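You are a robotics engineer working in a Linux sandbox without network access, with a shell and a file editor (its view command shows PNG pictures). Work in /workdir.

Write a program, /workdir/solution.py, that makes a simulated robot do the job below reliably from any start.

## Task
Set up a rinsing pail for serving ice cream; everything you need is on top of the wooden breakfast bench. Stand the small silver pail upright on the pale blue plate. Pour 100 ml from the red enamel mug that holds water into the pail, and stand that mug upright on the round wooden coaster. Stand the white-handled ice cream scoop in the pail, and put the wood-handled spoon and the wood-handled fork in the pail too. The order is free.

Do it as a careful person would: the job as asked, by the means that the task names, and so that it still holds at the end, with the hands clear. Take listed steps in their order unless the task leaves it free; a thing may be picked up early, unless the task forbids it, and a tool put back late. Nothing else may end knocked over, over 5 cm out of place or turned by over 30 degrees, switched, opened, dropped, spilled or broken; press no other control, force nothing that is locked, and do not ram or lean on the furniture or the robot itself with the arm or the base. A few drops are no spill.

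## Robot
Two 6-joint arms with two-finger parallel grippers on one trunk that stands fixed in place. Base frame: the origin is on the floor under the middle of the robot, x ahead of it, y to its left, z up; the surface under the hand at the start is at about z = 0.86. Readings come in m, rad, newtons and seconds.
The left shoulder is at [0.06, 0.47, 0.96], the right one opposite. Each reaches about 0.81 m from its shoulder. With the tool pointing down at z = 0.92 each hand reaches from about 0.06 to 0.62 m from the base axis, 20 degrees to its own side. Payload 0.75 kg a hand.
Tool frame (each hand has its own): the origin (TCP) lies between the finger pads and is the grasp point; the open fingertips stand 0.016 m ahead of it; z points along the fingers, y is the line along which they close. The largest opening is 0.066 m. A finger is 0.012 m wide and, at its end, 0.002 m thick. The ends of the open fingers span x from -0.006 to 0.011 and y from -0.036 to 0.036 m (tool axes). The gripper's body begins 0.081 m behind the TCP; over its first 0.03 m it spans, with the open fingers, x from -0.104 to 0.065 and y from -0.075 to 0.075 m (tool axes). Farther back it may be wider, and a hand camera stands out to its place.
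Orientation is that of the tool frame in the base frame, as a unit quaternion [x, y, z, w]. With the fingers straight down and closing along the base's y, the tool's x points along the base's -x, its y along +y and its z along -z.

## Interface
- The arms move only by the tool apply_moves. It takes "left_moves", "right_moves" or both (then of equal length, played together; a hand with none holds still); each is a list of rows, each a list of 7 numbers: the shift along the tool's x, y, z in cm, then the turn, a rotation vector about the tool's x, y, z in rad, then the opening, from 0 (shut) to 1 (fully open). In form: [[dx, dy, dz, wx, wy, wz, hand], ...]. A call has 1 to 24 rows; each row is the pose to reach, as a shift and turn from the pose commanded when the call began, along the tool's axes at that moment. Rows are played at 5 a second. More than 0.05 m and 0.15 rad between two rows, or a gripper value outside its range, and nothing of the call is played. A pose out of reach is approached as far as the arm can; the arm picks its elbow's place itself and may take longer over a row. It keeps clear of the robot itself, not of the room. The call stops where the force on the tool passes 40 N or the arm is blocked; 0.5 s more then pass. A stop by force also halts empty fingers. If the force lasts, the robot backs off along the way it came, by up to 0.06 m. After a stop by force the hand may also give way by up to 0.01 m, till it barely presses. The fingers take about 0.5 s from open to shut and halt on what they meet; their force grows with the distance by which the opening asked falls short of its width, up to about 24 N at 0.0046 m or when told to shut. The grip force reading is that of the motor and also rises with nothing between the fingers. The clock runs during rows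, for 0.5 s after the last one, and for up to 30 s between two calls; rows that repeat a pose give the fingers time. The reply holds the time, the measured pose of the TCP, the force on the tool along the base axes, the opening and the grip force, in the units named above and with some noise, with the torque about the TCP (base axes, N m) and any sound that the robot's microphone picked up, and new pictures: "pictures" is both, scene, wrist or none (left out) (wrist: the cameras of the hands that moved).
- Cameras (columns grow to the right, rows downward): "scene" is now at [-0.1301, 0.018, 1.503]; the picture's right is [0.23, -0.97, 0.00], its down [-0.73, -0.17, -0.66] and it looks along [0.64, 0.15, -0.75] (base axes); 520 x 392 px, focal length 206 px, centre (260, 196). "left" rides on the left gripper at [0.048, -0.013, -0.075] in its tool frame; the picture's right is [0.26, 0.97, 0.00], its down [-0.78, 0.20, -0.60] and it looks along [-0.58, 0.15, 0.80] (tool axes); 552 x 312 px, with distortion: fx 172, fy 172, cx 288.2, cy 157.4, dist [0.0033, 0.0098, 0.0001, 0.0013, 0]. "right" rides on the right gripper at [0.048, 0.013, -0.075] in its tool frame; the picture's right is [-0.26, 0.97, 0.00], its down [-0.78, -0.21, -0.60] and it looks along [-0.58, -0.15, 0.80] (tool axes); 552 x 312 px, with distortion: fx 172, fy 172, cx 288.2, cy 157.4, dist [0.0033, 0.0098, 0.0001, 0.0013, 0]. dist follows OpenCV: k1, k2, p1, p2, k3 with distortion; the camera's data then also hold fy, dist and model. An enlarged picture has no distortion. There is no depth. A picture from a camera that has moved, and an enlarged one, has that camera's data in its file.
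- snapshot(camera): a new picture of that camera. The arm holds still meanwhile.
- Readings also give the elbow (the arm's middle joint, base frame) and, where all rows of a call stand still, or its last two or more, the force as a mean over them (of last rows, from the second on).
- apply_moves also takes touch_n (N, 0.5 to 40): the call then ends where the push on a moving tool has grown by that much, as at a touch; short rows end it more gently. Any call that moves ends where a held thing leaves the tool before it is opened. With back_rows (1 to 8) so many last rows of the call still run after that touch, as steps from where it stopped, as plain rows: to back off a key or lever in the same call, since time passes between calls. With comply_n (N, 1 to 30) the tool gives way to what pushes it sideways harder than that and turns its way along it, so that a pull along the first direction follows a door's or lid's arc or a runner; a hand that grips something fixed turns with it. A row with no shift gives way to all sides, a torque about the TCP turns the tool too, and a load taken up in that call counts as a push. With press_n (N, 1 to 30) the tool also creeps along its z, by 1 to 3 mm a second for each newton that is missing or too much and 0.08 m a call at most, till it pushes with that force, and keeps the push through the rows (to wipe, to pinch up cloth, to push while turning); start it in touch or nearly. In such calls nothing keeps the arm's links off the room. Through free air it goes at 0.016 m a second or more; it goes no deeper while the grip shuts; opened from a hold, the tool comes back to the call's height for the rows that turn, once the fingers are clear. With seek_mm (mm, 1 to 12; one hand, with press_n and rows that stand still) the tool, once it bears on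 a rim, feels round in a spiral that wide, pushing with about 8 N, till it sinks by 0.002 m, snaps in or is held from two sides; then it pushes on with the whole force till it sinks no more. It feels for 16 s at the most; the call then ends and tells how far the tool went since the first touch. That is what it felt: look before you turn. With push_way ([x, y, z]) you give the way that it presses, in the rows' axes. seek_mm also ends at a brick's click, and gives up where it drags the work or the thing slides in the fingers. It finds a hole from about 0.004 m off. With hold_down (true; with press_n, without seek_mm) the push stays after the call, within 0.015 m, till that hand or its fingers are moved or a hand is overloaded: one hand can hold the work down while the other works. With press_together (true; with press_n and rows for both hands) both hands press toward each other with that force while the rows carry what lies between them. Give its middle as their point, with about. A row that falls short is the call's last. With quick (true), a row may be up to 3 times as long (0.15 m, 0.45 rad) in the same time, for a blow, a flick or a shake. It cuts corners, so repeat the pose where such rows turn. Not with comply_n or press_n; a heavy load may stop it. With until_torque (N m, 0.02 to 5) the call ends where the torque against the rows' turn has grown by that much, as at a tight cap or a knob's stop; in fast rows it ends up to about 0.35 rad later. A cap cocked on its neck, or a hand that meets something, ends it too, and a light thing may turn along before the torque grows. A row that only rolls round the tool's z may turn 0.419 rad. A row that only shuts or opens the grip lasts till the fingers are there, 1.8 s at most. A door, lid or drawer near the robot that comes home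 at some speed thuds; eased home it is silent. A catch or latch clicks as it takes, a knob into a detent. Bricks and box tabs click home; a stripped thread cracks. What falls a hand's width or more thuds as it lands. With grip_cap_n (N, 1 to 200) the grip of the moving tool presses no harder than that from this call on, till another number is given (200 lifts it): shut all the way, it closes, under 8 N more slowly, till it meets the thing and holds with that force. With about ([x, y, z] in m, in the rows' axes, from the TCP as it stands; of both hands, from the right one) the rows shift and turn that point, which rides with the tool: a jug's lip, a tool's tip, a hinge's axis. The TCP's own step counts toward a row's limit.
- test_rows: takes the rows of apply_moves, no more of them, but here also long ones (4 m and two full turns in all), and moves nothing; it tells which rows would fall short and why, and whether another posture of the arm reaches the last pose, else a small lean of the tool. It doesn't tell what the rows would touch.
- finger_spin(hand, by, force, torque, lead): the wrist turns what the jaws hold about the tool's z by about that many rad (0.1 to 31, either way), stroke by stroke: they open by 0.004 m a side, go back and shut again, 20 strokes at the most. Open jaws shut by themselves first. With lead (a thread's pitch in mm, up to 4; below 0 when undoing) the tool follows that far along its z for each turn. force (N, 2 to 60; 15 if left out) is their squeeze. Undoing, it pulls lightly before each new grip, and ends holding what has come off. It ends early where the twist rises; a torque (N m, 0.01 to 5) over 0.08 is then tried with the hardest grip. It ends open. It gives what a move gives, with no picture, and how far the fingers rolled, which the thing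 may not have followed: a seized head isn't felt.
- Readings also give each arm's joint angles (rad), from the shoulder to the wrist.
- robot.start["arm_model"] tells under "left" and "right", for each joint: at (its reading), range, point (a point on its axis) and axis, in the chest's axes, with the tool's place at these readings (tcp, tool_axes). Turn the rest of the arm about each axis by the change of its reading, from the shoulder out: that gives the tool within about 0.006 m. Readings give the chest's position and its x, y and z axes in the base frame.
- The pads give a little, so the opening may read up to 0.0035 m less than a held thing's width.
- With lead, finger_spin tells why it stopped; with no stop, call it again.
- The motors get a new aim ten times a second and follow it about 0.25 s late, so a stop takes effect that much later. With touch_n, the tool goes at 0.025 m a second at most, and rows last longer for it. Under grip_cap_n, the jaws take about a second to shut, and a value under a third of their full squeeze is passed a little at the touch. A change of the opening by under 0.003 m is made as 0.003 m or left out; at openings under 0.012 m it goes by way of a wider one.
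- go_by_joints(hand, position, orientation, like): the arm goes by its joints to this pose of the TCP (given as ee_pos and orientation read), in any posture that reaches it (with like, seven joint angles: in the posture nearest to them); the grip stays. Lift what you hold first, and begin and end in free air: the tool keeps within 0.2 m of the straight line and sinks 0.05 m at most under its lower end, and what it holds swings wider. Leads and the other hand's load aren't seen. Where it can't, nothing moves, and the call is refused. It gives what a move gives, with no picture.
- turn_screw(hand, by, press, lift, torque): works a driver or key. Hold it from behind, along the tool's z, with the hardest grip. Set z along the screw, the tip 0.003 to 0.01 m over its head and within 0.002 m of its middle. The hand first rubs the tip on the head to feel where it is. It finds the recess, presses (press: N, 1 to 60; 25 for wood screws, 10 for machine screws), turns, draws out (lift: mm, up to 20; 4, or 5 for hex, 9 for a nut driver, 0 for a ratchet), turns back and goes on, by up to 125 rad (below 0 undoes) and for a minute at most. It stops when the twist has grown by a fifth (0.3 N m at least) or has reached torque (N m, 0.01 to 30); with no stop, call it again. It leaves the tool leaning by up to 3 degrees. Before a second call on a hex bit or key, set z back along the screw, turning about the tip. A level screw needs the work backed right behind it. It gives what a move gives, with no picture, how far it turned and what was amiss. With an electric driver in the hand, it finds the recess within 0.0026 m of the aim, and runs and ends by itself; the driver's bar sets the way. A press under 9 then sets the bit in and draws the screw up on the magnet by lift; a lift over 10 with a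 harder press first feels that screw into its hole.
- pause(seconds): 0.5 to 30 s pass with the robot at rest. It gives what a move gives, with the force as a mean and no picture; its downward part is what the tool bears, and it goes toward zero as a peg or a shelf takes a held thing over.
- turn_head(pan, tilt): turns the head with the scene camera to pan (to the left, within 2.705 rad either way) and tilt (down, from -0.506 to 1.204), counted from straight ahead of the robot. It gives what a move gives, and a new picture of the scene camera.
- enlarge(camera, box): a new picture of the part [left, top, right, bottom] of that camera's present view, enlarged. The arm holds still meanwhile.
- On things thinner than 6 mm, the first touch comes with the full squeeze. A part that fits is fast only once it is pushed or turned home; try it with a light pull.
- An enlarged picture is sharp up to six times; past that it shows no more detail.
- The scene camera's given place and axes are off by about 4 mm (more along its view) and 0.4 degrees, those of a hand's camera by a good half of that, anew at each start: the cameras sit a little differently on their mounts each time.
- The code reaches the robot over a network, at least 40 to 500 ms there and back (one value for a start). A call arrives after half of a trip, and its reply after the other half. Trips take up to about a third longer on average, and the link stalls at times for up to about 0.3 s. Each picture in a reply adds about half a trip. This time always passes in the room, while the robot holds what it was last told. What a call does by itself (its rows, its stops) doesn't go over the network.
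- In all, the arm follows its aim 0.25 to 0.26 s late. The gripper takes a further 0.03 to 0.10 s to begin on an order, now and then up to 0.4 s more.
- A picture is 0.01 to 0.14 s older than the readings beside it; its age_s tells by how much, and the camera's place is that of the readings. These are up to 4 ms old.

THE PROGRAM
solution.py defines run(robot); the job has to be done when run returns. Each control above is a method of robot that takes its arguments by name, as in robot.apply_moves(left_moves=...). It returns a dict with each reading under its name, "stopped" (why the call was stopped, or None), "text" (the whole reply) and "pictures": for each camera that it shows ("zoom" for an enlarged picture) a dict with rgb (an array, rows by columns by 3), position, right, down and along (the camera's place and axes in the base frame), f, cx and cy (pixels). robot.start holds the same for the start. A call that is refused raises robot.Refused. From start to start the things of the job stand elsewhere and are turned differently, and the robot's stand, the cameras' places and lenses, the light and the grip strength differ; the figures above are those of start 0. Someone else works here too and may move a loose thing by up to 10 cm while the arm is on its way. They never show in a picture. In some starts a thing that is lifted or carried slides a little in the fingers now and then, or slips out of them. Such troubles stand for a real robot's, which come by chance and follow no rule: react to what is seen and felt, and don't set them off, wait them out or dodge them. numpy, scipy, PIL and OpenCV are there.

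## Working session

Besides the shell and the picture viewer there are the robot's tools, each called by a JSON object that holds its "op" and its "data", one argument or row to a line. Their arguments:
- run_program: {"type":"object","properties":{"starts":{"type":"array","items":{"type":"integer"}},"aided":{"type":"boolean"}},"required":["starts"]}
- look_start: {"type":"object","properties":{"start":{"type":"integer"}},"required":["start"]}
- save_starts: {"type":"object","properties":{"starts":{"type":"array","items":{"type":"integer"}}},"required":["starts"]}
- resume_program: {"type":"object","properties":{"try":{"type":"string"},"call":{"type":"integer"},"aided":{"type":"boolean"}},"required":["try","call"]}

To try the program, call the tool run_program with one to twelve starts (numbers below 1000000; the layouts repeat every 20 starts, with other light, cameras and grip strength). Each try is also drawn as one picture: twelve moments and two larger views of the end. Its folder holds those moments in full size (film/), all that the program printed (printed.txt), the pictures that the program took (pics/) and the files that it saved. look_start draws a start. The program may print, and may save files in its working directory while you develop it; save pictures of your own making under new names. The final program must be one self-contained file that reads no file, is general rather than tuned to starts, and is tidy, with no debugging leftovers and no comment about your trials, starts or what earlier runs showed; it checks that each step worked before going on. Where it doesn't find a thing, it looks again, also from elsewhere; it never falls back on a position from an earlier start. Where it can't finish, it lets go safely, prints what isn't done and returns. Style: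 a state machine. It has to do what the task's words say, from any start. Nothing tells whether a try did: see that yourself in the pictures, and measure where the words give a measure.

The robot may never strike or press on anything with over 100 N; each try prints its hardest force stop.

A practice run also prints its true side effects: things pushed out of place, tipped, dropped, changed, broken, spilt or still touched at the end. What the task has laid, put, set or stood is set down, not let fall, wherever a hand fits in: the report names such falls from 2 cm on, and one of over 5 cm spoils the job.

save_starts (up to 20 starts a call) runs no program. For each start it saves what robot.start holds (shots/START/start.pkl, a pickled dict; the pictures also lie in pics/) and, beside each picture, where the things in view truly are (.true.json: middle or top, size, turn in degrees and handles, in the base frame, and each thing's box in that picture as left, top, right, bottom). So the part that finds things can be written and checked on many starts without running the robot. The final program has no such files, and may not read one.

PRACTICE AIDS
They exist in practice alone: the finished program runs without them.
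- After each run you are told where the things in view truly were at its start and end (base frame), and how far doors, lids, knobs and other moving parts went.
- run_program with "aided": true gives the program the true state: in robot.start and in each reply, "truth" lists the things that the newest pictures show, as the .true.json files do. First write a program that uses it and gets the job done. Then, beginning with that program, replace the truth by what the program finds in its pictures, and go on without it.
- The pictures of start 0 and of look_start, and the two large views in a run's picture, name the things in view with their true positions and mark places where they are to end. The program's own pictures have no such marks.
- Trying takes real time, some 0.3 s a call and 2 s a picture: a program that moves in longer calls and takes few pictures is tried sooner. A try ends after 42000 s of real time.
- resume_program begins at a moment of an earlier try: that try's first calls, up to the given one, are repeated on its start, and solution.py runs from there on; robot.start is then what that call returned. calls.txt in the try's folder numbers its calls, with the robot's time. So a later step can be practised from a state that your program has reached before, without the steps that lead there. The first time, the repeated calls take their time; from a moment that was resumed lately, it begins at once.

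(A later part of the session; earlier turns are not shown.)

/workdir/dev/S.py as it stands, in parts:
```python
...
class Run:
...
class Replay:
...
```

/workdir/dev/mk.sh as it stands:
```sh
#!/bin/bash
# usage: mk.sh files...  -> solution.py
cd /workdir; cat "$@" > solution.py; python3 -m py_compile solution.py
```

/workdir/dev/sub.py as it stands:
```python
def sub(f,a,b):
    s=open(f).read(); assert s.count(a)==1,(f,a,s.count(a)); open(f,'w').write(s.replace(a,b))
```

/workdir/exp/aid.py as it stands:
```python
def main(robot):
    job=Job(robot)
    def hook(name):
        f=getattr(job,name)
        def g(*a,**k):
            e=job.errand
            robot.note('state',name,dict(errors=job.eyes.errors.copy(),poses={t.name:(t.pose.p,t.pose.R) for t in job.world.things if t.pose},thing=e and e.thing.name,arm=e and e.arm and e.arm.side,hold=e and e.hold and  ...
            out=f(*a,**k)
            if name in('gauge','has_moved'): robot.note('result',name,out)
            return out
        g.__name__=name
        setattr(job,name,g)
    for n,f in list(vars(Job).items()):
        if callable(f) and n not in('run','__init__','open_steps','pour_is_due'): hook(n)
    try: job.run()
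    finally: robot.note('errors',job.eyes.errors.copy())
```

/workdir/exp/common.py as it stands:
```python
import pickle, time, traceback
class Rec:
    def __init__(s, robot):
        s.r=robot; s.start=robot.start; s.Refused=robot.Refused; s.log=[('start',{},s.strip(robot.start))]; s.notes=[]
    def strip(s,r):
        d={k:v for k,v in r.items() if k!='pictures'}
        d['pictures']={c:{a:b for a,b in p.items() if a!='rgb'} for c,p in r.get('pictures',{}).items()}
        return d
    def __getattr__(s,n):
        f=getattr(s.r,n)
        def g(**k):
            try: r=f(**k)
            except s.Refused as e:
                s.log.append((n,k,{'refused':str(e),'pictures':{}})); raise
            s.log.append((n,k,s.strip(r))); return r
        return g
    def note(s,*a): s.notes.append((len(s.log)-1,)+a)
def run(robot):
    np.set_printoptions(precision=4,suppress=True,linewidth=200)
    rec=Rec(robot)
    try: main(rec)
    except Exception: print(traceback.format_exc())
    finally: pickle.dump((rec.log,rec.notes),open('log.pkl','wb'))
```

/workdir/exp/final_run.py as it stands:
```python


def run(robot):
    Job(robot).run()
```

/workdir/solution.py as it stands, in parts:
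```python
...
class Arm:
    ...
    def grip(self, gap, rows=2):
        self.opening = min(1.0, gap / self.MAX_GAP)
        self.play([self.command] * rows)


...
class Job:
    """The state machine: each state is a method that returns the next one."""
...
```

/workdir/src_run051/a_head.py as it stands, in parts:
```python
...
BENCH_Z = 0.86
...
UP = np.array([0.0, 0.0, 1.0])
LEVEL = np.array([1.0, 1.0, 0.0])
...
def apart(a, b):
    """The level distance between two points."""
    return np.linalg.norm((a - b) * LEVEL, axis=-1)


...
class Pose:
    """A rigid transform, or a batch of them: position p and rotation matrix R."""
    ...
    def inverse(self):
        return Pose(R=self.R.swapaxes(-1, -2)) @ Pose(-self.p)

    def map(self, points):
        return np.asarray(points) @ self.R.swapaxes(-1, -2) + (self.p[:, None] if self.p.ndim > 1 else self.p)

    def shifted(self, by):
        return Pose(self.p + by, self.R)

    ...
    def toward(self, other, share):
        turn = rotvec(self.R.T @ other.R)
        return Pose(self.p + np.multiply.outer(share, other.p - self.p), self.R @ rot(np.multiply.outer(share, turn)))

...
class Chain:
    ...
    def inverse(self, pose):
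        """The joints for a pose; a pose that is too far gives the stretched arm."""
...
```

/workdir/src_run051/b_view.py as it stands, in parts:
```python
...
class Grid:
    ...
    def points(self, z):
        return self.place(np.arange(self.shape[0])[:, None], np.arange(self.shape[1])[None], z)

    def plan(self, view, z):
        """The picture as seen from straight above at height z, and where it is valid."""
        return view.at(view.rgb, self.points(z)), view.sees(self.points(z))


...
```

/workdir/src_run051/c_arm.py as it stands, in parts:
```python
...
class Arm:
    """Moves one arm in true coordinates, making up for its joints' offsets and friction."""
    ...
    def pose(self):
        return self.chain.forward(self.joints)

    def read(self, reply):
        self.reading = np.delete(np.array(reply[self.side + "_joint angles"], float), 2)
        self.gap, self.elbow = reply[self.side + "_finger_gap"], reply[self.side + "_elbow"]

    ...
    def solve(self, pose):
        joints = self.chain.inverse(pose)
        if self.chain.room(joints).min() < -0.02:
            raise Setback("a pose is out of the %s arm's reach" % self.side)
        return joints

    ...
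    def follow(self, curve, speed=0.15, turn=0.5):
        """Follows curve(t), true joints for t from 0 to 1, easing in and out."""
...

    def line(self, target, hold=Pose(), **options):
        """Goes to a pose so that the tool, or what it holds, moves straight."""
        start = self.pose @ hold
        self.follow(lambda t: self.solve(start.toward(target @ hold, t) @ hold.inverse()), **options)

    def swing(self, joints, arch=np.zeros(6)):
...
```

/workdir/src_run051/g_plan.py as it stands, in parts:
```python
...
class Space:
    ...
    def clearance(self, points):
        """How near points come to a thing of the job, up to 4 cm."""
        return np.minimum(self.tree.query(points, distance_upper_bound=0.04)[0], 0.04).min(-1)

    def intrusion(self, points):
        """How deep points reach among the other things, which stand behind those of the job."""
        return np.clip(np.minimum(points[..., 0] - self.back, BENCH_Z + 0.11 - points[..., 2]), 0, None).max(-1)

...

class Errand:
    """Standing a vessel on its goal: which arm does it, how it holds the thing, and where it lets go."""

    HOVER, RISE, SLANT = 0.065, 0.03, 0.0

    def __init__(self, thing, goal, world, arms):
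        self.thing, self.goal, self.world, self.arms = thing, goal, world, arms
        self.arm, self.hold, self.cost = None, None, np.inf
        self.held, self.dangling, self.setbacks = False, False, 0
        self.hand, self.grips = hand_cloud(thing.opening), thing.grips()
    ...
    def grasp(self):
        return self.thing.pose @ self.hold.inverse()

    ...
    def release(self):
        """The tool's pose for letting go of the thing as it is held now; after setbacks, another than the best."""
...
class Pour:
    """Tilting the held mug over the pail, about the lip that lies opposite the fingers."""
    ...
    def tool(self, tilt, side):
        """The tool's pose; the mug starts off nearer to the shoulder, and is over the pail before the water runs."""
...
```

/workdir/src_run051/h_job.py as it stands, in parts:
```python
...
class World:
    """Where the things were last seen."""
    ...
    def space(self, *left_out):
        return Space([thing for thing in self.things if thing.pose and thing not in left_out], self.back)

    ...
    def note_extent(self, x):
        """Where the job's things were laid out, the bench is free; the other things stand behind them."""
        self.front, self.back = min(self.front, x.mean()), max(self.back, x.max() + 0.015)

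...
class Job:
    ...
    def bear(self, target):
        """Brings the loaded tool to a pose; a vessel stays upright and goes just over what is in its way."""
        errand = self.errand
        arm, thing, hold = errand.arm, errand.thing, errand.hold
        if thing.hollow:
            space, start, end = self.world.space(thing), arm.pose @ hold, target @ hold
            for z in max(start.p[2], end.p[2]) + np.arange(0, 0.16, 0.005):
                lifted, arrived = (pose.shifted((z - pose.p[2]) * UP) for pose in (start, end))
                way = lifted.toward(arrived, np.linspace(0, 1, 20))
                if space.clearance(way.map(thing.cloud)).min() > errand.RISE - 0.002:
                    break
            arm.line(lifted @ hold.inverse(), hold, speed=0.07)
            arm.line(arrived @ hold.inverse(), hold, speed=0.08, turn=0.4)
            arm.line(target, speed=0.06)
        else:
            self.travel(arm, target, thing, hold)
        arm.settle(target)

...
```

View /tmp/end051.png

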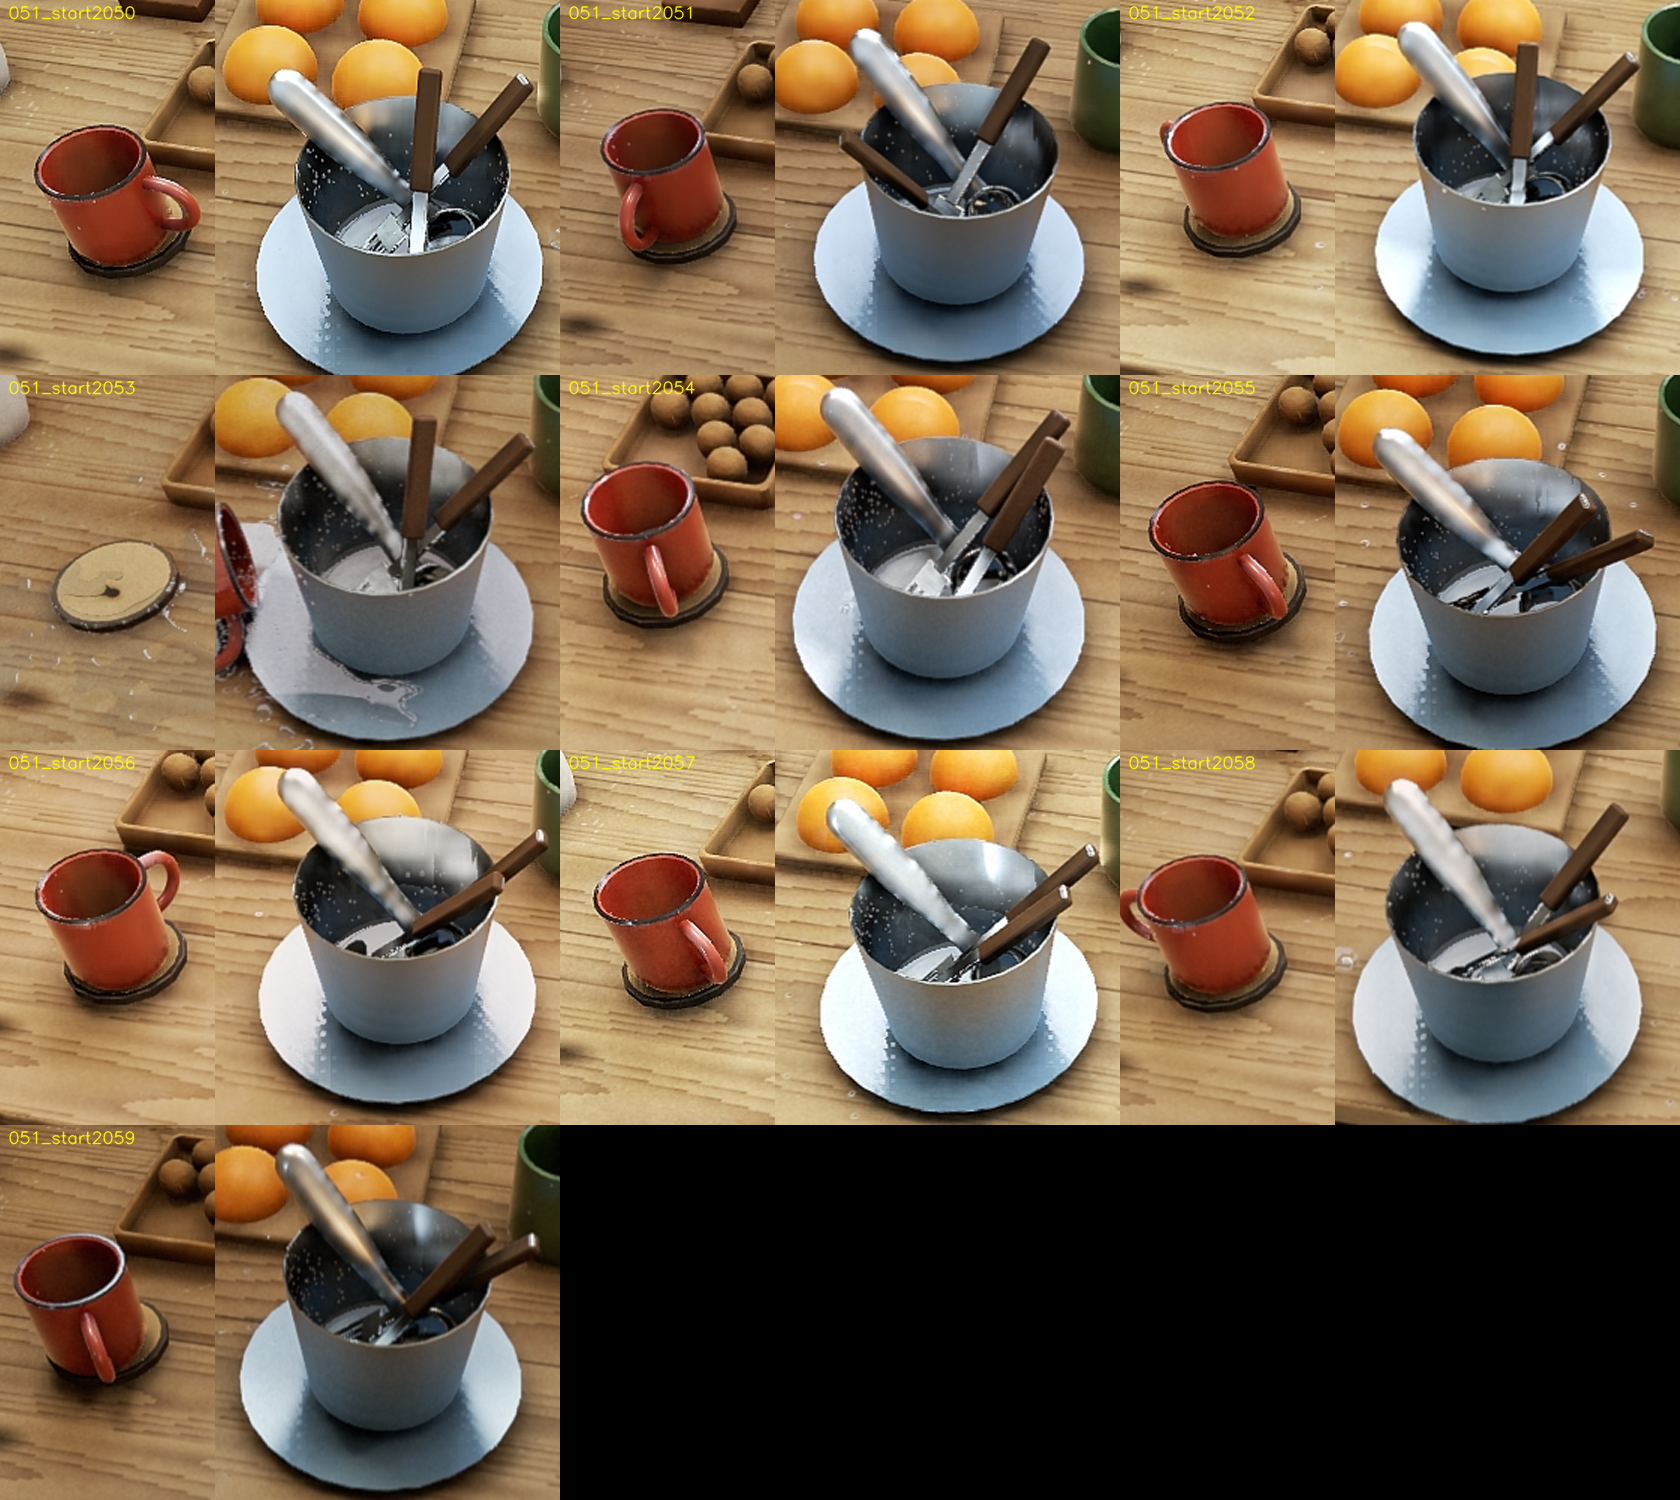

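View /workdir/runs/051_start2053/film.png

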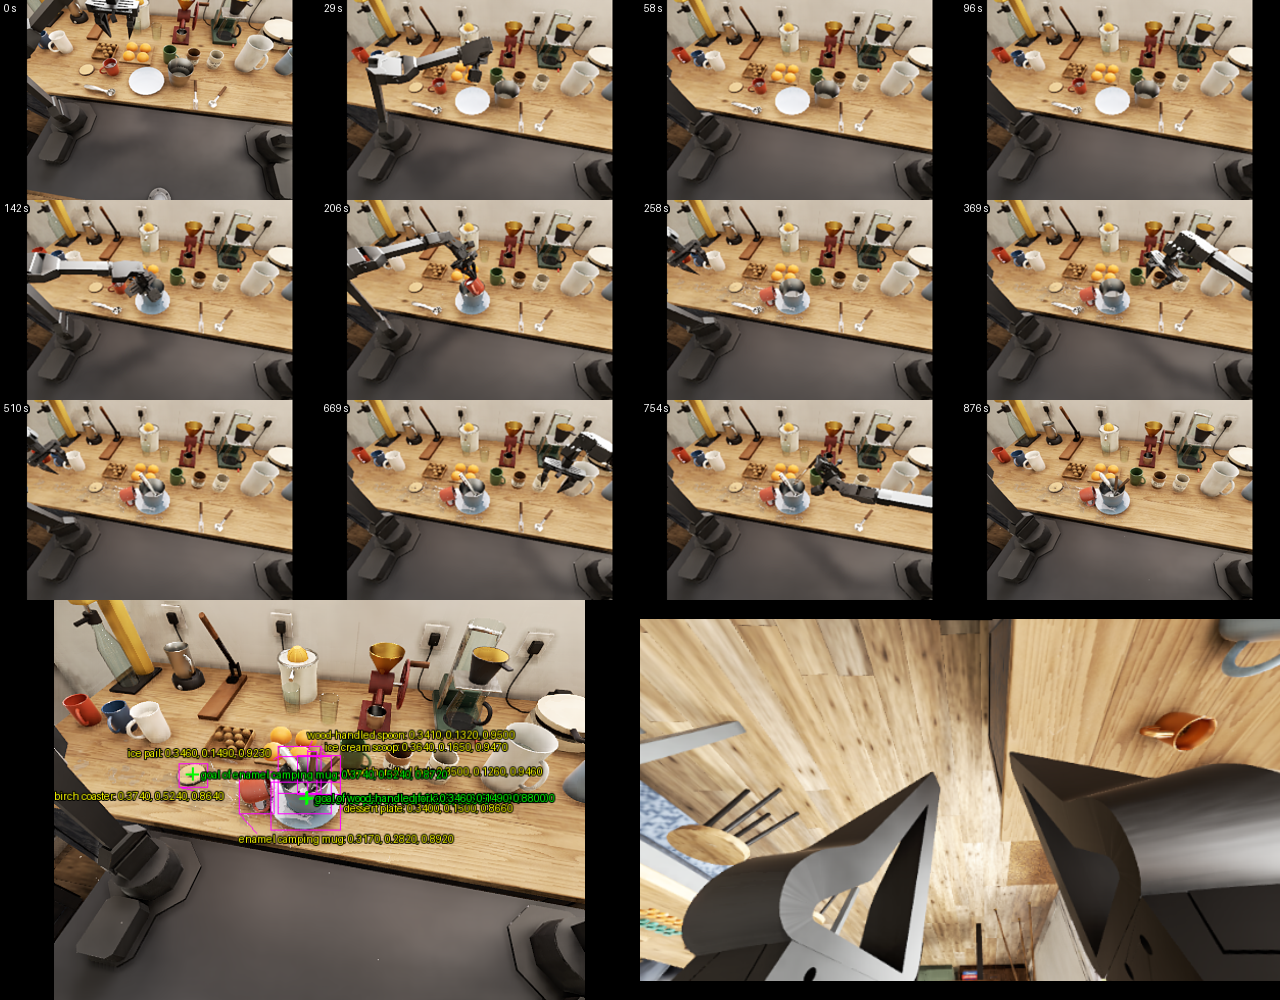

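```bash
cd /workdir
cat exp/dropmug.py; sed -n 100,128p runs/051_start2053/calls.txt | cut -c1-220; cat runs/038*/printed.txt
```

```text
_pour=Job.pour; _n=[0]
def pour(self):
    _n[0]+=1
    if _n[0]==1:
        arm=self.errand.arm; arm.line(arm.pose.shifted(.02*UP),speed=.07); arm.grip(.02); arm.grip(0,3)
    return _pour(self)
Job.pour=pour
100 212.1 s pause
101 216.5 s apply_moves
102 218.0 s apply_moves
103 222.7 s apply_moves
104 224.1 s apply_moves
105 225.5 s apply_moves
106 227.7 s apply_moves
107 231.8 s apply_moves
108 232.8 s go_by_joints
109 233.1 s enlarge
110 233.6 s enlarge
111 234.0 s enlarge
112 234.5 s enlarge
113 238.5 s enlarge
114 239.0 s enlarge
115 239.4 s enlarge
116 239.9 s enlarge
117 245.4 s apply_moves
118 246.7 s pause
119 247.0 s snapshot
120 247.4 s enlarge
121 252.1 s apply_moves
122 253.2 s go_by_joints
123 256.8 s apply_moves
124 258.1 s pause
125 258.4 s snapshot
126 258.9 s enlarge
127 262.1 s apply_moves
128 263.2 s go_by_joints
Setback in pour: the left hand is losing its hold
The rinsing pail is set up, with about 101 ml of water.
Setback in approach: the pail has been moved
Setback in pour: the left hand is losing its hold
Setback in take: the fingers have missed the scoop
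Not done: the poured amount is not checked; about 33 ml were spilt.
Setback in pour: the left hand is losing its hold
Not done: about 14 ml were spilt.
```

```bash
cd /workdir && python3 - <<'E'
exec(open('dev/sub.py').read())
sub('src/h_job.py','''            space, start, end = self.world.space(thing), arm.pose @ hold, target @ hold
            for z in max(start.p[2], end.p[2]) + np.arange(0, 0.16, 0.005):
                lifted, arrived = (pose.shifted((z - pose.p[2]) * UP) for pose in (start, end))
                way = lifted.toward(arrived, np.linspace(0, 1, 20))
                if space.clearance(way.map(thing.cloud)).min() > errand.RISE - 0.002:
                    break
            arm.line(lifted @ hold.inverse(), hold, speed=0.07)
            arm.line(arrived @ hold.inverse(), hold, speed=0.08, turn=0.4)
''','''            cloud = np.r_[thing.cloud, hold.inverse().map(errand.hand)]
            way = low_way(arm.pose @ hold, target @ hold, cloud, self.world.space(thing))
            arm.line(way(0) @ hold.inverse(), speed=0.07)
            arm.follow(lambda t: arm.solve(way(t) @ hold.inverse()), speed=0.08, turn=0.4)
''')
sub('src/g_plan.py','''class Errand:
''','''def low_way(start, end, cloud, space):
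    """A vessel's poses for t from 0 to 1: straight as seen from above, and no higher than they have to be."""
    def at(t, z):
        poses = start.toward(end, t)
        return Pose(poses.p * LEVEL + np.multiply.outer(z, UP), poses.R)

    times = np.linspace(0, 1, 30)
    least = np.maximum(np.r_[start.p[2], np.zeros(28), end.p[2]], BENCH_Z + 0.04)
    for height in BENCH_Z + np.arange(0.04, 0.22, 0.005):
        blocked = space.clearance(at(times, height).map(cloud)) < Errand.RISE - 0.004
        least = np.maximum(least, blocked * (height + 0.005))
    profile = (least - 1.5 * apart(start.p, end.p) * np.abs(times - times[:, None])).max(1)
    return lambda t: at(t, np.interp(t, times, profile))


class Errand:
''')
E
grep -n "\.line(.*hold" src/*.py; grep -n "def world_at" -A14 dev/pl3.py
```

```text
src/h_job.py:379:            arm.line(way(0) @ hold.inverse(), speed=0.07)
4:def world_at(r,s):
5-    w=World(); w.eye=np.array([-.13,.018,1.5]); s0=r.states('approach')[0][2]
6-    for x in(s0,s):
7-        for t in w.things:
8-            t.pose=Pose(*x['poses'][t.name])
9-            if x is s0: w.note_extent(t.points[:,0])
10-    return w
```

```bash
cd /workdir && python3 - <<'E'
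exec(open('dev/sub.py').read())
sub('src/c_arm.py','''    def line(self, target, hold=Pose(), **options):
        """Goes to a pose so that the tool, or what it holds, moves straight."""
        start = self.pose @ hold
        self.follow(lambda t: self.solve(start.toward(target @ hold, t) @ hold.inverse()), **options)
''','''    def line(self, target, **options):
        start = self.pose
        self.follow(lambda t: self.solve(start.toward(target, t)), **options)
''')
E
cat > dev/pl5.py <<'E'
exec(open('/workdir/dev/S.py').read())
seen={}
for d in sorted(glob.glob('/workdir/runs/0[2-5]*'),reverse=True):
    lay=int(d.split('start')[1].split('_')[0])%20
    if lay in seen or not os.path.exists(d+'/log.pkl'): continue
    try:
        r=Run(d); s=r.states('approach')[0][2]
        if len(s['poses'])==7 and s['thing']=='pail': seen[lay]=(r,s)
    except Exception as e: pass
for lay,(r,s) in sorted(seen.items()):
    w=World()
    for t in w.things: t.pose=Pose(*s['poses'][t.name]); w.note_extent(t.points[:,0])
    rob=Replay(r); arms=Arm(rob,'left'),Arm(rob,'right')
    def show(tag,e,a,b):
        t0=time.time(); cloud=np.r_[e.thing.cloud,e.hold.inverse().map(e.hand)]; sp=w.space(e.thing)
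        way=low_way(a@e.hold,b@e.hold,cloud,sp); T=np.linspace(0,1,12); P=way(T)
        room=e.arm.chain.room(e.arm.chain.inverse(way(np.linspace(0,1,60))@e.hold.inverse())).min()
        print(lay,tag,e.arm.side[0],'%.2f'%apart(a.p,b.p),np.rint(1000*(P.p[:,2]-BENCH_Z)).astype(int),'room %.2f intr %.3f t %.1f'%(room,sp.intrusion(P.map(cloud)).max(),time.time()-t0)); way(0)
    e=Errand(w.pail,w.plate,w,arms).plan(0); e.arm.reading=e.arm.chain.inverse(e.grasp); rel=e.release()
    show('pail',e,e.grasp.shifted(.02*UP),rel.shifted(.03*UP)); w.pail.pose=rel@e.hold
    e=Errand(w.mug,w.coaster,w,arms).plan(0); e.arm.reading=e.arm.chain.inverse(e.grasp); p=Pour(e,w.pail); a=p.tool(0.0,p.side)
    show('full',e,e.grasp.shifted(.02*UP),a); e.arm.reading=e.arm.chain.inverse(a)
    show('back',e,a,e.release().shifted(.03*UP))
E
OMP_NUM_THREADS=1 OPENBLAS_NUM_THREADS=1 python3 dev/pl5.py
```

```text
0 pail l 0.19 [40 40 40 40 40 40 40 40 40 40 40 43] room 0.55 intr 0.000 t 0.2
0 full l 0.19 [ 40  42  63  86 109 131 140 140 140 140 140 143] room 0.53 intr 0.000 t 0.2
0 back l 0.30 [143 140 140 116  75  40  40  40  40  40  40  40] room 0.53 intr 0.000 t 0.2
1 pail l 0.19 [40 40 40 40 40 40 40 40 40 40 40 43] room 0.64 intr 0.000 t 0.2
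1 full l 0.17 [ 61  82 103 124 138 140 140 140 140 140 140 143] room 0.51 intr 0.000 t 0.2
1 back l 0.29 [143 140 140 122  84  47  40  40  40  40  40  40] room 0.51 intr 0.000 t 0.2
2 pail l 0.19 [40 40 40 40 40 40 40 40 40 40 40 43] room 0.70 intr 0.000 t 0.2
2 full l 0.14 [ 40  57  76  96 115 131 140 140 140 140 140 143] room 0.54 intr 0.000 t 0.2
2 back l 0.37 [143 140 111  61  40  40  40  40  40  40  40  40] room 0.54 intr 0.000 t 0.2
3 pail r 0.18 [40 40 40 40 40 40 40 40 40 40 40 43] room 0.57 intr 0.000 t 0.3
3 full l 0.14 [ 40  46  65  85 104 124 135 140 140 140 140 143] room 0.46 intr 0.000 t 0.3
3 back l 0.34 [143 140 120  74  42  40  40  40  40  40  40  40] room 0.46 intr 0.000 t 0.3
4 pail l 0.15 [40 40 40 40 40 40 40 40 40 40 40 43] room 0.81 intr 0.000 t 0.4
4 full l 0.18 [ 40  40  40  55  79 103 114 125 140 140 140 143] room 0.57 intr 0.000 t 0.3
4 back l 0.36 [143 140 119  88  50  48  40  40  40  40  40  40] room 0.57 intr 0.000 t 0.3
5 pail l 0.20 [40 40 40 40 40 40 40 40 40 40 40 43] room 0.50 intr 0.000 t 0.3
5 full l 0.22 [ 40  40  56  81 106 131 140 140 140 140 140 143] room 0.52 intr 0.000 t 0.2
5 back l 0.39 [143 140 125  73  40  40  40  40  40  40  40  40] room 0.52 intr 0.000 t 0.2
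6 pail l 0.19 [40 40 40 40 40 40 40 40 40 40 40 43] room 0.66 intr 0.000 t 0.2
6 full l 0.14 [ 40  44  62  81 100 119 134 140 140 140 140 143] room 0.56 intr 0.000 t 0.2
6 back l 0.35 [143 140 107  60  40  40  40  40  40  40  40  40] room 0.56 intr 0.000 t 0.2
7 pail l 0.19 [40 40 40 40 40 40 40 40 40 40 40 43] room 0.69 intr 0.000 t 0.2
7 full l 0.20 [ 40  40  40  42  67  93 118 137 140 140 140 143] room 0.55 intr 0.000 t 0.2
7 back l 0.34 [143 140 125  79  55  54  50  55  55  46  40  40] room 0.55 intr 0.000 t 0.2
8 pail l 0.17 [40 40 40 40 40 40 40 40 40 40 40 43] room 0.65 intr 0.000 t 0.2
8 full l 0.16 [ 40  46  68  90 113 131 140 140 140 140 140 143] room 0.49 intr 0.000 t 0.2
8 back l 0.32 [143 140 130  86  55  55  51  55  55  55  43  40] room 0.50 intr 0.000 t 0.2
9 pail l 0.18 [40 40 40 40 40 40 40 40 40 40 40 43] room 0.74 intr 0.000 t 0.3
9 full l 0.13 [ 53  70  87 105 122 135 140 140 140 140 140 143] room 0.57 intr 0.000 t 0.3
9 back l 0.25 [143 140 139 119  86  53  40  42  45  45  40  40] room 0.57 intr 0.000 t 0.3
10 pail l 0.19 [40 40 40 40 40 40 40 40 40 40 40 43] room 0.68 intr 0.000 t 0.4
10 full l 0.15 [ 49  69  89 105 113 120 134 140 140 140 140 143] room 0.54 intr 0.000 t 0.3
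10 back l 0.31 [143 140 137 110  76  50  45  40  40  40  40  40] room 0.54 intr 0.000 t 0.3Traceback (most recent call last):
  File "/workdir/dev/pl5.py", line 13, in <module>
    rob=Replay(r); arms=Arm(rob,'left'),Arm(rob,'right')
  File "<string>", line 43, in __init__
  File "<string>", line 47, in reply
  File "/workdir/dev/L.py", line 12, in pic
    p=dict(ps[cam]); p['rgb']=cv2.imread('%s/pics/%03d_%s.png'%(rundir(n),log[i][2]['picno'],cam))[:,:,::-1].copy(); return p
                                                                          ~~~~~~~~~^^^^^^^^^
KeyError: 'picno'
```

```bash
cd /workdir && sed -i "s/    rob=Replay(r); arms=/    rob=Replay(seen[0][0]); arms=/; s/^for lay,(r,s) in sorted(seen.items()):/for lay,(r,s) in sorted(seen.items())[11:]:/" dev/pl5.py && OMP_NUM_THREADS=1 OPENBLAS_NUM_THREADS=1 python3 dev/pl5.py
```

```text
11 pail r 0.19 [40 40 40 40 40 40 40 40 40 40 40 43] room 0.51 intr 0.000 t 0.3
11 full l 0.14 [ 40  44  64  84 104 124 135 140 140 140 140 143] room 0.39 intr 0.000 t 0.2
11 back l 0.31 [143 140 131  89  50  40  40  40  40  40  40  40] room 0.40 intr 0.000 t 0.3
12 pail l 0.20 [40 40 40 40 40 40 40 40 40 40 40 43] room 0.50 intr 0.000 t 0.3
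12 full l 0.16 [ 40  40  52  73  94 115 134 140 140 140 140 143] room 0.41 intr 0.000 t 0.2
12 back l 0.28 [143 140 131 115  87  49  40  40  40  40  40  40] room 0.41 intr 0.000 t 0.2
13 pail l 0.17 [40 40 40 40 40 40 40 40 40 40 40 43] room 0.72 intr 0.000 t 0.2
13 full l 0.20 [ 40  40  40  52  77 103 128 140 140 140 140 143] room 0.55 intr 0.000 t 0.2
13 back l 0.33 [143 140 132  92  47  40  40  40  40  40  40  40] room 0.55 intr 0.000 t 0.2
14 pail r 0.17 [40 40 40 40 40 40 40 40 40 40 40 43] room 0.64 intr 0.000 t 0.3
14 full l 0.14 [ 40  45  64  82 101 119 134 140 140 140 140 143] room 0.51 intr 0.000 t 0.2
14 back l 0.23 [143 140 139 119  87  56  40  40  40  40  40  40] room 0.51 intr 0.000 t 0.2
15 pail l 0.19 [40 40 40 40 40 40 40 40 40 40 40 43] room 0.70 intr 0.000 t 0.4
15 full l 0.14 [ 40  45  64  83 102 122 135 140 140 140 140 143] room 0.55 intr 0.000 t 0.3
15 back l 0.26 [143 140 137 105  70  45  40  40  40  40  40  40] room 0.55 intr 0.000 t 0.3
16 pail l 0.19 [40 40 40 40 40 40 40 40 40 40 40 43] room 0.53 intr 0.000 t 0.4
16 full l 0.20 [ 40  40  40  53  78 103 128 140 140 140 140 143] room 0.51 intr 0.000 t 0.3
16 back l 0.28 [143 140 140 122  84  48  40  40  40  40  40  40] room 0.51 intr 0.000 t 0.3
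17 pail l 0.19 [40 40 40 40 40 40 40 40 40 40 40 43] room 0.70 intr 0.000 t 0.4
17 full l 0.17 [ 40  40  50  73  96 119 135 140 140 140 140 143] room 0.56 intr 0.000 t 0.2
17 back l 0.29 [143 140 132  97  57  40  40  40  40  40  40  40] room 0.56 intr 0.000 t 0.2
18 pail l 0.22 [40 40 40 40 40 40 40 40 40 40 40 43] room 0.56 intr 0.000 t 0.3
18 full l 0.18 [ 40  40  51  75  99 123 139 140 140 140 140 143] room 0.54 intr 0.000 t 0.2
18 back l 0.30 [143 140 137 101  60  51  50  48  40  40  40  40] room 0.55 intr 0.000 t 0.2
19 pail r 0.18 [40 40 40 40 40 40 40 40 40 40 40 43] room 0.59 intr 0.000 t 0.3
19 full l 0.19 [ 40  40  41  62  87 112 134 140 140 140 140 143] room 0.46 intr 0.000 t 0.2
19 back l 0.30 [143 140 139 105  64  40  40  40  40  40  40  40] room 0.46 intr 0.000 t 0.2
```

```bash
cd /workdir && cat > exp/dropmug2.py <<'E'
# practice: let the poured mug fall once on the low part of its way to the coaster, to test the recovery
_carry=Job.carry; _n=[0]
def carry(self):
    e=self.errand
    if e.thing is self.world.mug and not _n[0]:
        _n[0]=1; arm=e.arm; rel=e.release(); cloud=np.r_[e.thing.cloud,e.hold.inverse().map(e.hand)]
        way=low_way(arm.pose@e.hold,rel.shifted(.03*UP)@e.hold,cloud,self.world.space(e.thing)); k=np.random.uniform(.5,.9); print('drop at %.2f'%k,way(k).p)
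        arm.follow(lambda t: arm.solve(way(k*t)@e.hold.inverse()),speed=.08,turn=.4); arm.grip(.02); arm.grip(0,3)
    return _carry(self)
Job.carry=carry
E
dev/mk.sh src/*.py exp/dropmug2.py exp/common.py exp/aid.py && echo ok
```

```text
ok
```

{"op": "run_program", "data": {
  "starts": [2053,2033,2047,2050,2051,2044],
  "aided": true
}}

```text
start 2053: the program ran to its end; ended at 884 s after 407 calls; force stops 0; side effects: camp mug tipped; spilled 38 ml or g; something was spilt; picture: runs/052_start2053/film.png
truly, at the start (base frame, m): ice pail middle [0.38, -0.03, 0.91], turned 90.0 degrees; dessert plate middle [0.34, 0.15, 0.866], turned 90.0 degrees; enamel camping mug middle [0.37, 0.373, 0.897], turned 128.0 degrees; birch coaster middle [0.374, 0.524, 0.864], turned -155.0 degrees; ice cream scoop middle [0.238, 0.39, 0.873], turned -99.0 degrees; wood-handled spoon middle [0.29, -0.249, 0.864], turned 57.0 degrees; wood-handled fork middle [0.288, -0.128, 0.864], turned 91.0 degrees; enamel water jug middle [0.523, -0.43, 0.945], turned -150.0 degrees; halved orange middle [0.508, 0.205, 0.892], turned 170.0 degrees; halved orange middle [0.508, 0.295, 0.892], turned -150.0 degrees; batter jug middle [0.533, -0.668, 0.92], turned -110.0 degrees; stoneware mug middle [0.511, 0.025, 0.905], turned -120.0 degrees; small cutting board middle [0.55, 0.25, 0.867], turned 90.0 degrees; ground coffee jar middle [0.52, -0.23, 0.903], turned -90.0 degrees; walnut middle [0.488, 0.432, 0.881], turned 130.0 degrees; halved orange middle [0.593, 0.205, 0.892], turned 90.0 degrees
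truly, at the end (base frame, m): ice pail middle [0.342, 0.151, 0.923], turned 125.0 degrees; dessert plate middle [0.34, 0.15, 0.866], turned 90.0 degrees; enamel camping mug middle [0.362, 0.346, 0.896], turned -140.0 degrees; birch coaster middle [0.374, 0.524, 0.864], turned -155.0 degrees; ice cream scoop middle [0.364, 0.17, 0.948], turned -110.0 degrees; wood-handled spoon middle [0.342, 0.137, 0.947], turned 111.0 degrees; wood-handled fork middle [0.352, 0.131, 0.944], turned 37.0 degrees
truly, parts that move: coffee brewer switch turns from 0 (shut) to 50 (open) degrees: -0 at the start, -0 to -0 on the way, -0 at the end; waffle iron switch turns from 0 (shut) to 50 (open) degrees: -0 at the start, -0 to -0 on the way, -0 at the end; waffle iron lid turns from 0 (shut) to 100 (open) degrees: -0 at the start, -0 to -0 on the way, -0 at the end; breakfast bench third top drawer slides from 0 (shut) to 710 (open) mm: 0 at the start, 0 to 0 on the way, 0 at the end; coffee mill crank turns from 0 (shut) to 360 (open) degrees: 0 at the start, 0 to 0 on the way, 0 at the end
drop at 0.69 [0.3414 0.4264 0.9   ]
Setback in carry: the left hand is losing its hold
Not done: the mug is not on the coaster; the mug cannot be seen; the poured amount is not checked.

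start 2033: the program ran to its end; ended at 742 s after 396 calls; force stops 0; side effects: camp mug tipped; spilled 48 ml or g; something was spilt; picture: runs/052_start2033/film.png
truly, at the start (base frame, m): ice pail middle [0.38, -0.03, 0.91], turned 90.0 degrees; dessert plate middle [0.34, 0.15, 0.866], turned 90.0 degrees; enamel camping mug middle [0.37, 0.373, 0.897], turned 128.0 degrees; birch coaster middle [0.374, 0.524, 0.864], turned -155.0 degrees; ice cream scoop middle [0.238, 0.39, 0.873], turned -99.0 degrees; wood-handled spoon middle [0.29, -0.249, 0.864], turned 57.0 degrees; wood-handled fork middle [0.288, -0.128, 0.864], turned 91.0 degrees; enamel water jug middle [0.523, -0.43, 0.945], turned -150.0 degrees; halved orange middle [0.508, 0.205, 0.892], turned 170.0 degrees; halved orange middle [0.508, 0.295, 0.892], turned -150.0 degrees; batter jug middle [0.533, -0.668, 0.92], turned -110.0 degrees; stoneware mug middle [0.511, 0.025, 0.905], turned -120.0 degrees; small cutting board middle [0.55, 0.25, 0.867], turned 90.0 degrees; walnut middle [0.488, 0.432, 0.881], turned 130.0 degrees; halved orange middle [0.593, 0.205, 0.892], turned 90.0 degrees; ground coffee jar middle [0.52, -0.23, 0.903], turned -90.0 degrees
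truly, at the end (base frame, m): ice pail middle [0.332, 0.223, 0.923], turned 140.0 degrees; dessert plate middle [0.332, 0.218, 0.866], turned 90.0 degrees; enamel camping mug middle [0.404, 0.508, 0.892], turned 110.0 degrees; birch coaster middle [0.346, 0.554, 0.864], turned -130.0 degrees; ice cream scoop middle [0.351, 0.243, 0.948], turned -102.0 degrees; wood-handled spoon middle [0.322, 0.243, 0.943], turned 124.0 degrees; wood-handled fork middle [0.32, 0.199, 0.951], turned 59.0 degrees
truly, parts that move: waffle iron switch turns from 0 (shut) to 50 (open) degrees: -0 at the start, -0 to -0 on the way, -0 at the end; waffle iron lid turns from 0 (shut) to 100 (open) degrees: -0 at the start, -0 to -0 on the way, -0 at the end; coffee brewer switch turns from 0 (shut) to 50 (open) degrees: -0 at the start, -0 to -0 on the way, -0 at the end; breakfast bench third top drawer slides from 0 (shut) to 710 (open) mm: 0 at the start, 0 to 0 on the way, 0 at the end; coffee mill crank turns from 0 (shut) to 360 (open) degrees: 0 at the start, 0 to 0 on the way, 0 at the end
drop at 0.77 [0.3438 0.4653 0.9   ]
Setback in carry: the left hand is losing its hold
Setback in approach: the mug has been moved
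Setback in approach: the mug has been moved
Setback in approach: the mug has been moved
Setback in carry: stopped in row 19 (right hand): the held thing left the tool; the commanded pose is now the measured one
Not done: the mug is not on the coaster; the poured amount is not checked.

start 2047: the program ran to its end; ended at 536 s after 289 calls; force stops 0; side effects: none; picture: runs/052_start2047/film.png
truly, at the start (base frame, m): ice pail middle [0.38, -0.03, 0.91], turned 90.0 degrees; dessert plate middle [0.34, 0.15, 0.866], turned 90.0 degrees; enamel camping mug middle [0.379, 0.352, 0.897], turned -65.0 degrees; birch coaster middle [0.315, 0.54, 0.864], turned 115.0 degrees; ice cream scoop middle [0.26, 0.36, 0.873], turned 90.0 degrees; wood-handled spoon middle [0.236, -0.215, 0.864], turned -139.0 degrees; wood-handled fork middle [0.286, -0.095, 0.864], turned 90.0 degrees; enamel water jug middle [0.523, -0.43, 0.945], turned -150.0 degrees; halved orange middle [0.508, 0.205, 0.892], turned 170.0 degrees; halved orange middle [0.508, 0.295, 0.892], turned -150.0 degrees; batter jug middle [0.533, -0.668, 0.92], turned -110.0 degrees; small cutting board middle [0.55, 0.25, 0.867], turned 90.0 degrees; walnut middle [0.488, 0.432, 0.881], turned 130.0 degrees; stoneware mug middle [0.511, 0.025, 0.905], turned -120.0 degrees; walnut middle [0.518, 0.416, 0.881], turned -20.0 degrees; ground coffee jar middle [0.52, -0.23, 0.903], turned -90.0 degrees
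truly, at the end (base frame, m): ice pail middle [0.342, 0.151, 0.923], turned 125.0 degrees; dessert plate middle [0.34, 0.15, 0.866], turned 90.0 degrees; enamel camping mug middle [0.328, 0.534, 0.906], turned -18.0 degrees; birch coaster middle [0.315, 0.54, 0.864], turned 115.0 degrees; ice cream scoop middle [0.363, 0.166, 0.947], turned -118.0 degrees; wood-handled spoon middle [0.344, 0.125, 0.947], turned -107.0 degrees; wood-handled fork middle [0.325, 0.134, 0.942], turned 156.0 degrees
truly, parts that move: coffee brewer switch turns from 0 (shut) to 50 (open) degrees: -0 at the start, -0 to -0 on the way, -0 at the end; waffle iron switch turns from 0 (shut) to 50 (open) degrees: -0 at the start, -0 to -0 on the way, -0 at the end; breakfast bench third top drawer slides from 0 (shut) to 710 (open) mm: 0 at the start, 0 to 0 on the way, 0 at the end; waffle iron lid turns from 0 (shut) to 100 (open) degrees: -0 at the start, -0 to -0 on the way, -0 at the end
Setback in approach: the mug has been moved
drop at 0.73 [0.3085 0.4535 0.91  ]
Setback in carry: the left hand is losing its hold
The rinsing pail is set up, with about 108 ml of water.

start 2050: the program ran to its end; ended at 906 s after 457 calls; force stops 0; side effects: camp mug tipped; spilled 32 ml or g; something was spilt; picture: runs/052_start2050/film.png
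truly, at the start (base frame, m): ice pail middle [0.38, -0.03, 0.91], turned 90.0 degrees; dessert plate middle [0.34, 0.15, 0.866], turned 90.0 degrees; enamel camping mug middle [0.373, 0.321, 0.897], turned -94.0 degrees; birch coaster middle [0.39, 0.503, 0.864], turned -84.0 degrees; ice cream scoop middle [0.286, 0.413, 0.873], turned 87.0 degrees; wood-handled spoon middle [0.243, -0.103, 0.864], turned 58.0 degrees; wood-handled fork middle [0.295, -0.185, 0.864], turned -101.0 degrees; enamel water jug middle [0.523, -0.43, 0.945], turned -150.0 degrees; halved orange middle [0.508, 0.295, 0.892], turned -150.0 degrees; halved orange middle [0.508, 0.205, 0.892], turned 170.0 degrees; walnut middle [0.488, 0.432, 0.881], turned 130.0 degrees; walnut middle [0.518, 0.416, 0.881], turned -20.0 degrees; batter jug middle [0.533, -0.668, 0.92], turned -110.0 degrees; small cutting board middle [0.55, 0.25, 0.867], turned 90.0 degrees; walnut middle [0.516, 0.451, 0.881], turned 80.0 degrees; halved orange middle [0.593, 0.295, 0.892], turned 130.0 degrees
truly, at the end (base frame, m): ice pail middle [0.332, 0.144, 0.923], turned 66.0 degrees; dessert plate middle [0.34, 0.15, 0.866], turned 90.0 degrees; enamel camping mug middle [0.425, 0.41, 0.906], turned -69.0 degrees; birch coaster middle [0.39, 0.503, 0.864], turned -84.0 degrees; ice cream scoop middle [0.324, 0.124, 0.945], turned 65.0 degrees; wood-handled spoon middle [0.351, 0.163, 0.936], turned -180.0 degrees; wood-handled fork middle [0.323, 0.133, 0.957], turned -169.0 degrees
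truly, parts that move: waffle iron switch turns from 0 (shut) to 50 (open) degrees: -0 at the start, -0 to -0 on the way, -0 at the end; waffle iron lid turns from 0 (shut) to 100 (open) degrees: -0 at the start, -0 to -0 on the way, -0 at the end; coffee brewer switch turns from 0 (shut) to 50 (open) degrees: -0 at the start, -0 to -0 on the way, -0 at the end; breakfast bench third top drawer slides from 0 (shut) to 710 (open) mm: 0 at the start, 0 to 0 on the way, 0 at the end
drop at 0.60 [0.3489 0.383  0.905 ]
Setback in carry: the left hand is losing its hold
Not done: the mug is not on the coaster; the mug cannot be seen; the poured amount is not checked.

start 2051: the program ran to its end; ended at 729 s after 332 calls; force stops 0; side effects: none; picture: runs/052_start2051/film.png
truly, at the start (base frame, m): ice pail middle [0.48, -0.08, 0.91], turned 90.0 degrees; dessert plate middle [0.44, 0.1, 0.866], turned 90.0 degrees; enamel camping mug middle [0.48, 0.298, 0.897], turned 90.0 degrees; birch coaster middle [0.481, 0.459, 0.864], turned -13.0 degrees; ice cream scoop middle [0.343, 0.361, 0.873], turned 103.0 degrees; wood-handled spoon middle [0.459, -0.212, 0.864], turned 87.0 degrees; wood-handled fork middle [0.386, -0.145, 0.864], turned 90.0 degrees; enamel water jug middle [0.623, -0.48, 0.945], turned -150.0 degrees; halved orange middle [0.608, 0.155, 0.892], turned 170.0 degrees; halved orange middle [0.608, 0.245, 0.892], turned -150.0 degrees; walnut middle [0.588, 0.382, 0.881], turned 130.0 degrees
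truly, at the end (base frame, m): ice pail middle [0.434, 0.104, 0.923], turned 22.0 degrees; dessert plate middle [0.437, 0.114, 0.866], turned 88.0 degrees; enamel camping mug middle [0.464, 0.467, 0.906], turned 150.0 degrees; birch coaster middle [0.481, 0.459, 0.864], turned -13.0 degrees; ice cream scoop middle [0.463, 0.126, 0.955], turned -91.0 degrees; wood-handled spoon middle [0.423, 0.122, 0.937], turned 136.0 degrees; wood-handled fork middle [0.453, 0.096, 0.943], turned 57.0 degrees
truly, parts that move: breakfast bench third top drawer slides from 0 (shut) to 710 (open) mm: 0 at the start, 0 to 0 on the way, 0 at the end; coffee mill crank turns from 0 (shut) to 360 (open) degrees: 0 at the start, 0 to 0 on the way, 0 at the end
Setback in carry: stopped in row 12 (right hand): the held thing left the tool; the commanded pose is now the measured one
drop at 0.63 [0.4449 0.353  0.9   ]
Setback in carry: the left hand is losing its hold
Setback in take: stopped in row 5 (right hand): the held thing left the tool; the commanded pose is now the measured one
The rinsing pail is set up, with about 101 ml of water.

start 2044: the program ran to its end; ended at 510 s after 275 calls; force stops 0; side effects: none; picture: runs/052_start2044/film.png
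truly, at the start (base frame, m): ice pail middle [0.38, 0.02, 0.91], turned 90.0 degrees; dessert plate middle [0.34, 0.2, 0.866], turned 90.0 degrees; enamel camping mug middle [0.368, 0.408, 0.897], turned -64.0 degrees; birch coaster middle [0.361, 0.622, 0.864], turned 75.0 degrees; ice cream scoop middle [0.255, 0.466, 0.873], turned -86.0 degrees; wood-handled spoon middle [0.218, 0.002, 0.864], turned 2.0 degrees; wood-handled fork middle [0.271, -0.147, 0.864], turned -82.0 degrees; enamel water jug middle [0.523, -0.38, 0.945], turned -150.0 degrees; batter jug middle [0.533, -0.618, 0.92], turned -110.0 degrees; halved orange middle [0.508, 0.345, 0.892], turned -150.0 degrees; halved orange middle [0.508, 0.255, 0.892], turned 170.0 degrees; walnut middle [0.488, 0.482, 0.881], turned 130.0 degrees; small cutting board middle [0.55, 0.3, 0.867], turned 90.0 degrees; walnut middle [0.518, 0.466, 0.881], turned -20.0 degrees; stoneware mug middle [0.511, 0.075, 0.905], turned -120.0 degrees; walnut middle [0.516, 0.501, 0.881], turned 80.0 degrees
truly, at the end (base frame, m): ice pail middle [0.339, 0.201, 0.923], turned 120.0 degrees; dessert plate middle [0.34, 0.2, 0.866], turned 90.0 degrees; enamel camping mug middle [0.373, 0.614, 0.906], turned -61.0 degrees; birch coaster middle [0.368, 0.633, 0.864], turned 78.0 degrees; ice cream scoop middle [0.36, 0.222, 0.95], turned -101.0 degrees; wood-handled spoon middle [0.357, 0.199, 0.95], turned 80.0 degrees; wood-handled fork middle [0.338, 0.18, 0.943], turned 12.0 degrees
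truly, parts that move: breakfast bench third top drawer slides from 0 (shut) to 710 (open) mm: 0 at the start, 0 to 0 on the way, 0 at the end; waffle iron switch turns from 0 (shut) to 50 (open) degrees: -0 at the start, -0 to -0 on the way, -0 at the end; coffee mill crank turns from 0 (shut) to 360 (open) degrees: 0 at the start, 0 to 0 on the way, 0 at the end; waffle iron lid turns from 0 (shut) to 100 (open) degrees: -0 at the start, -0 to -0 on the way, -0 at the end
drop at 0.90 [0.3561 0.5839 0.9   ]
Setback in carry: the left hand is losing its hold
The rinsing pail is set up, with about 101 ml of water.
```

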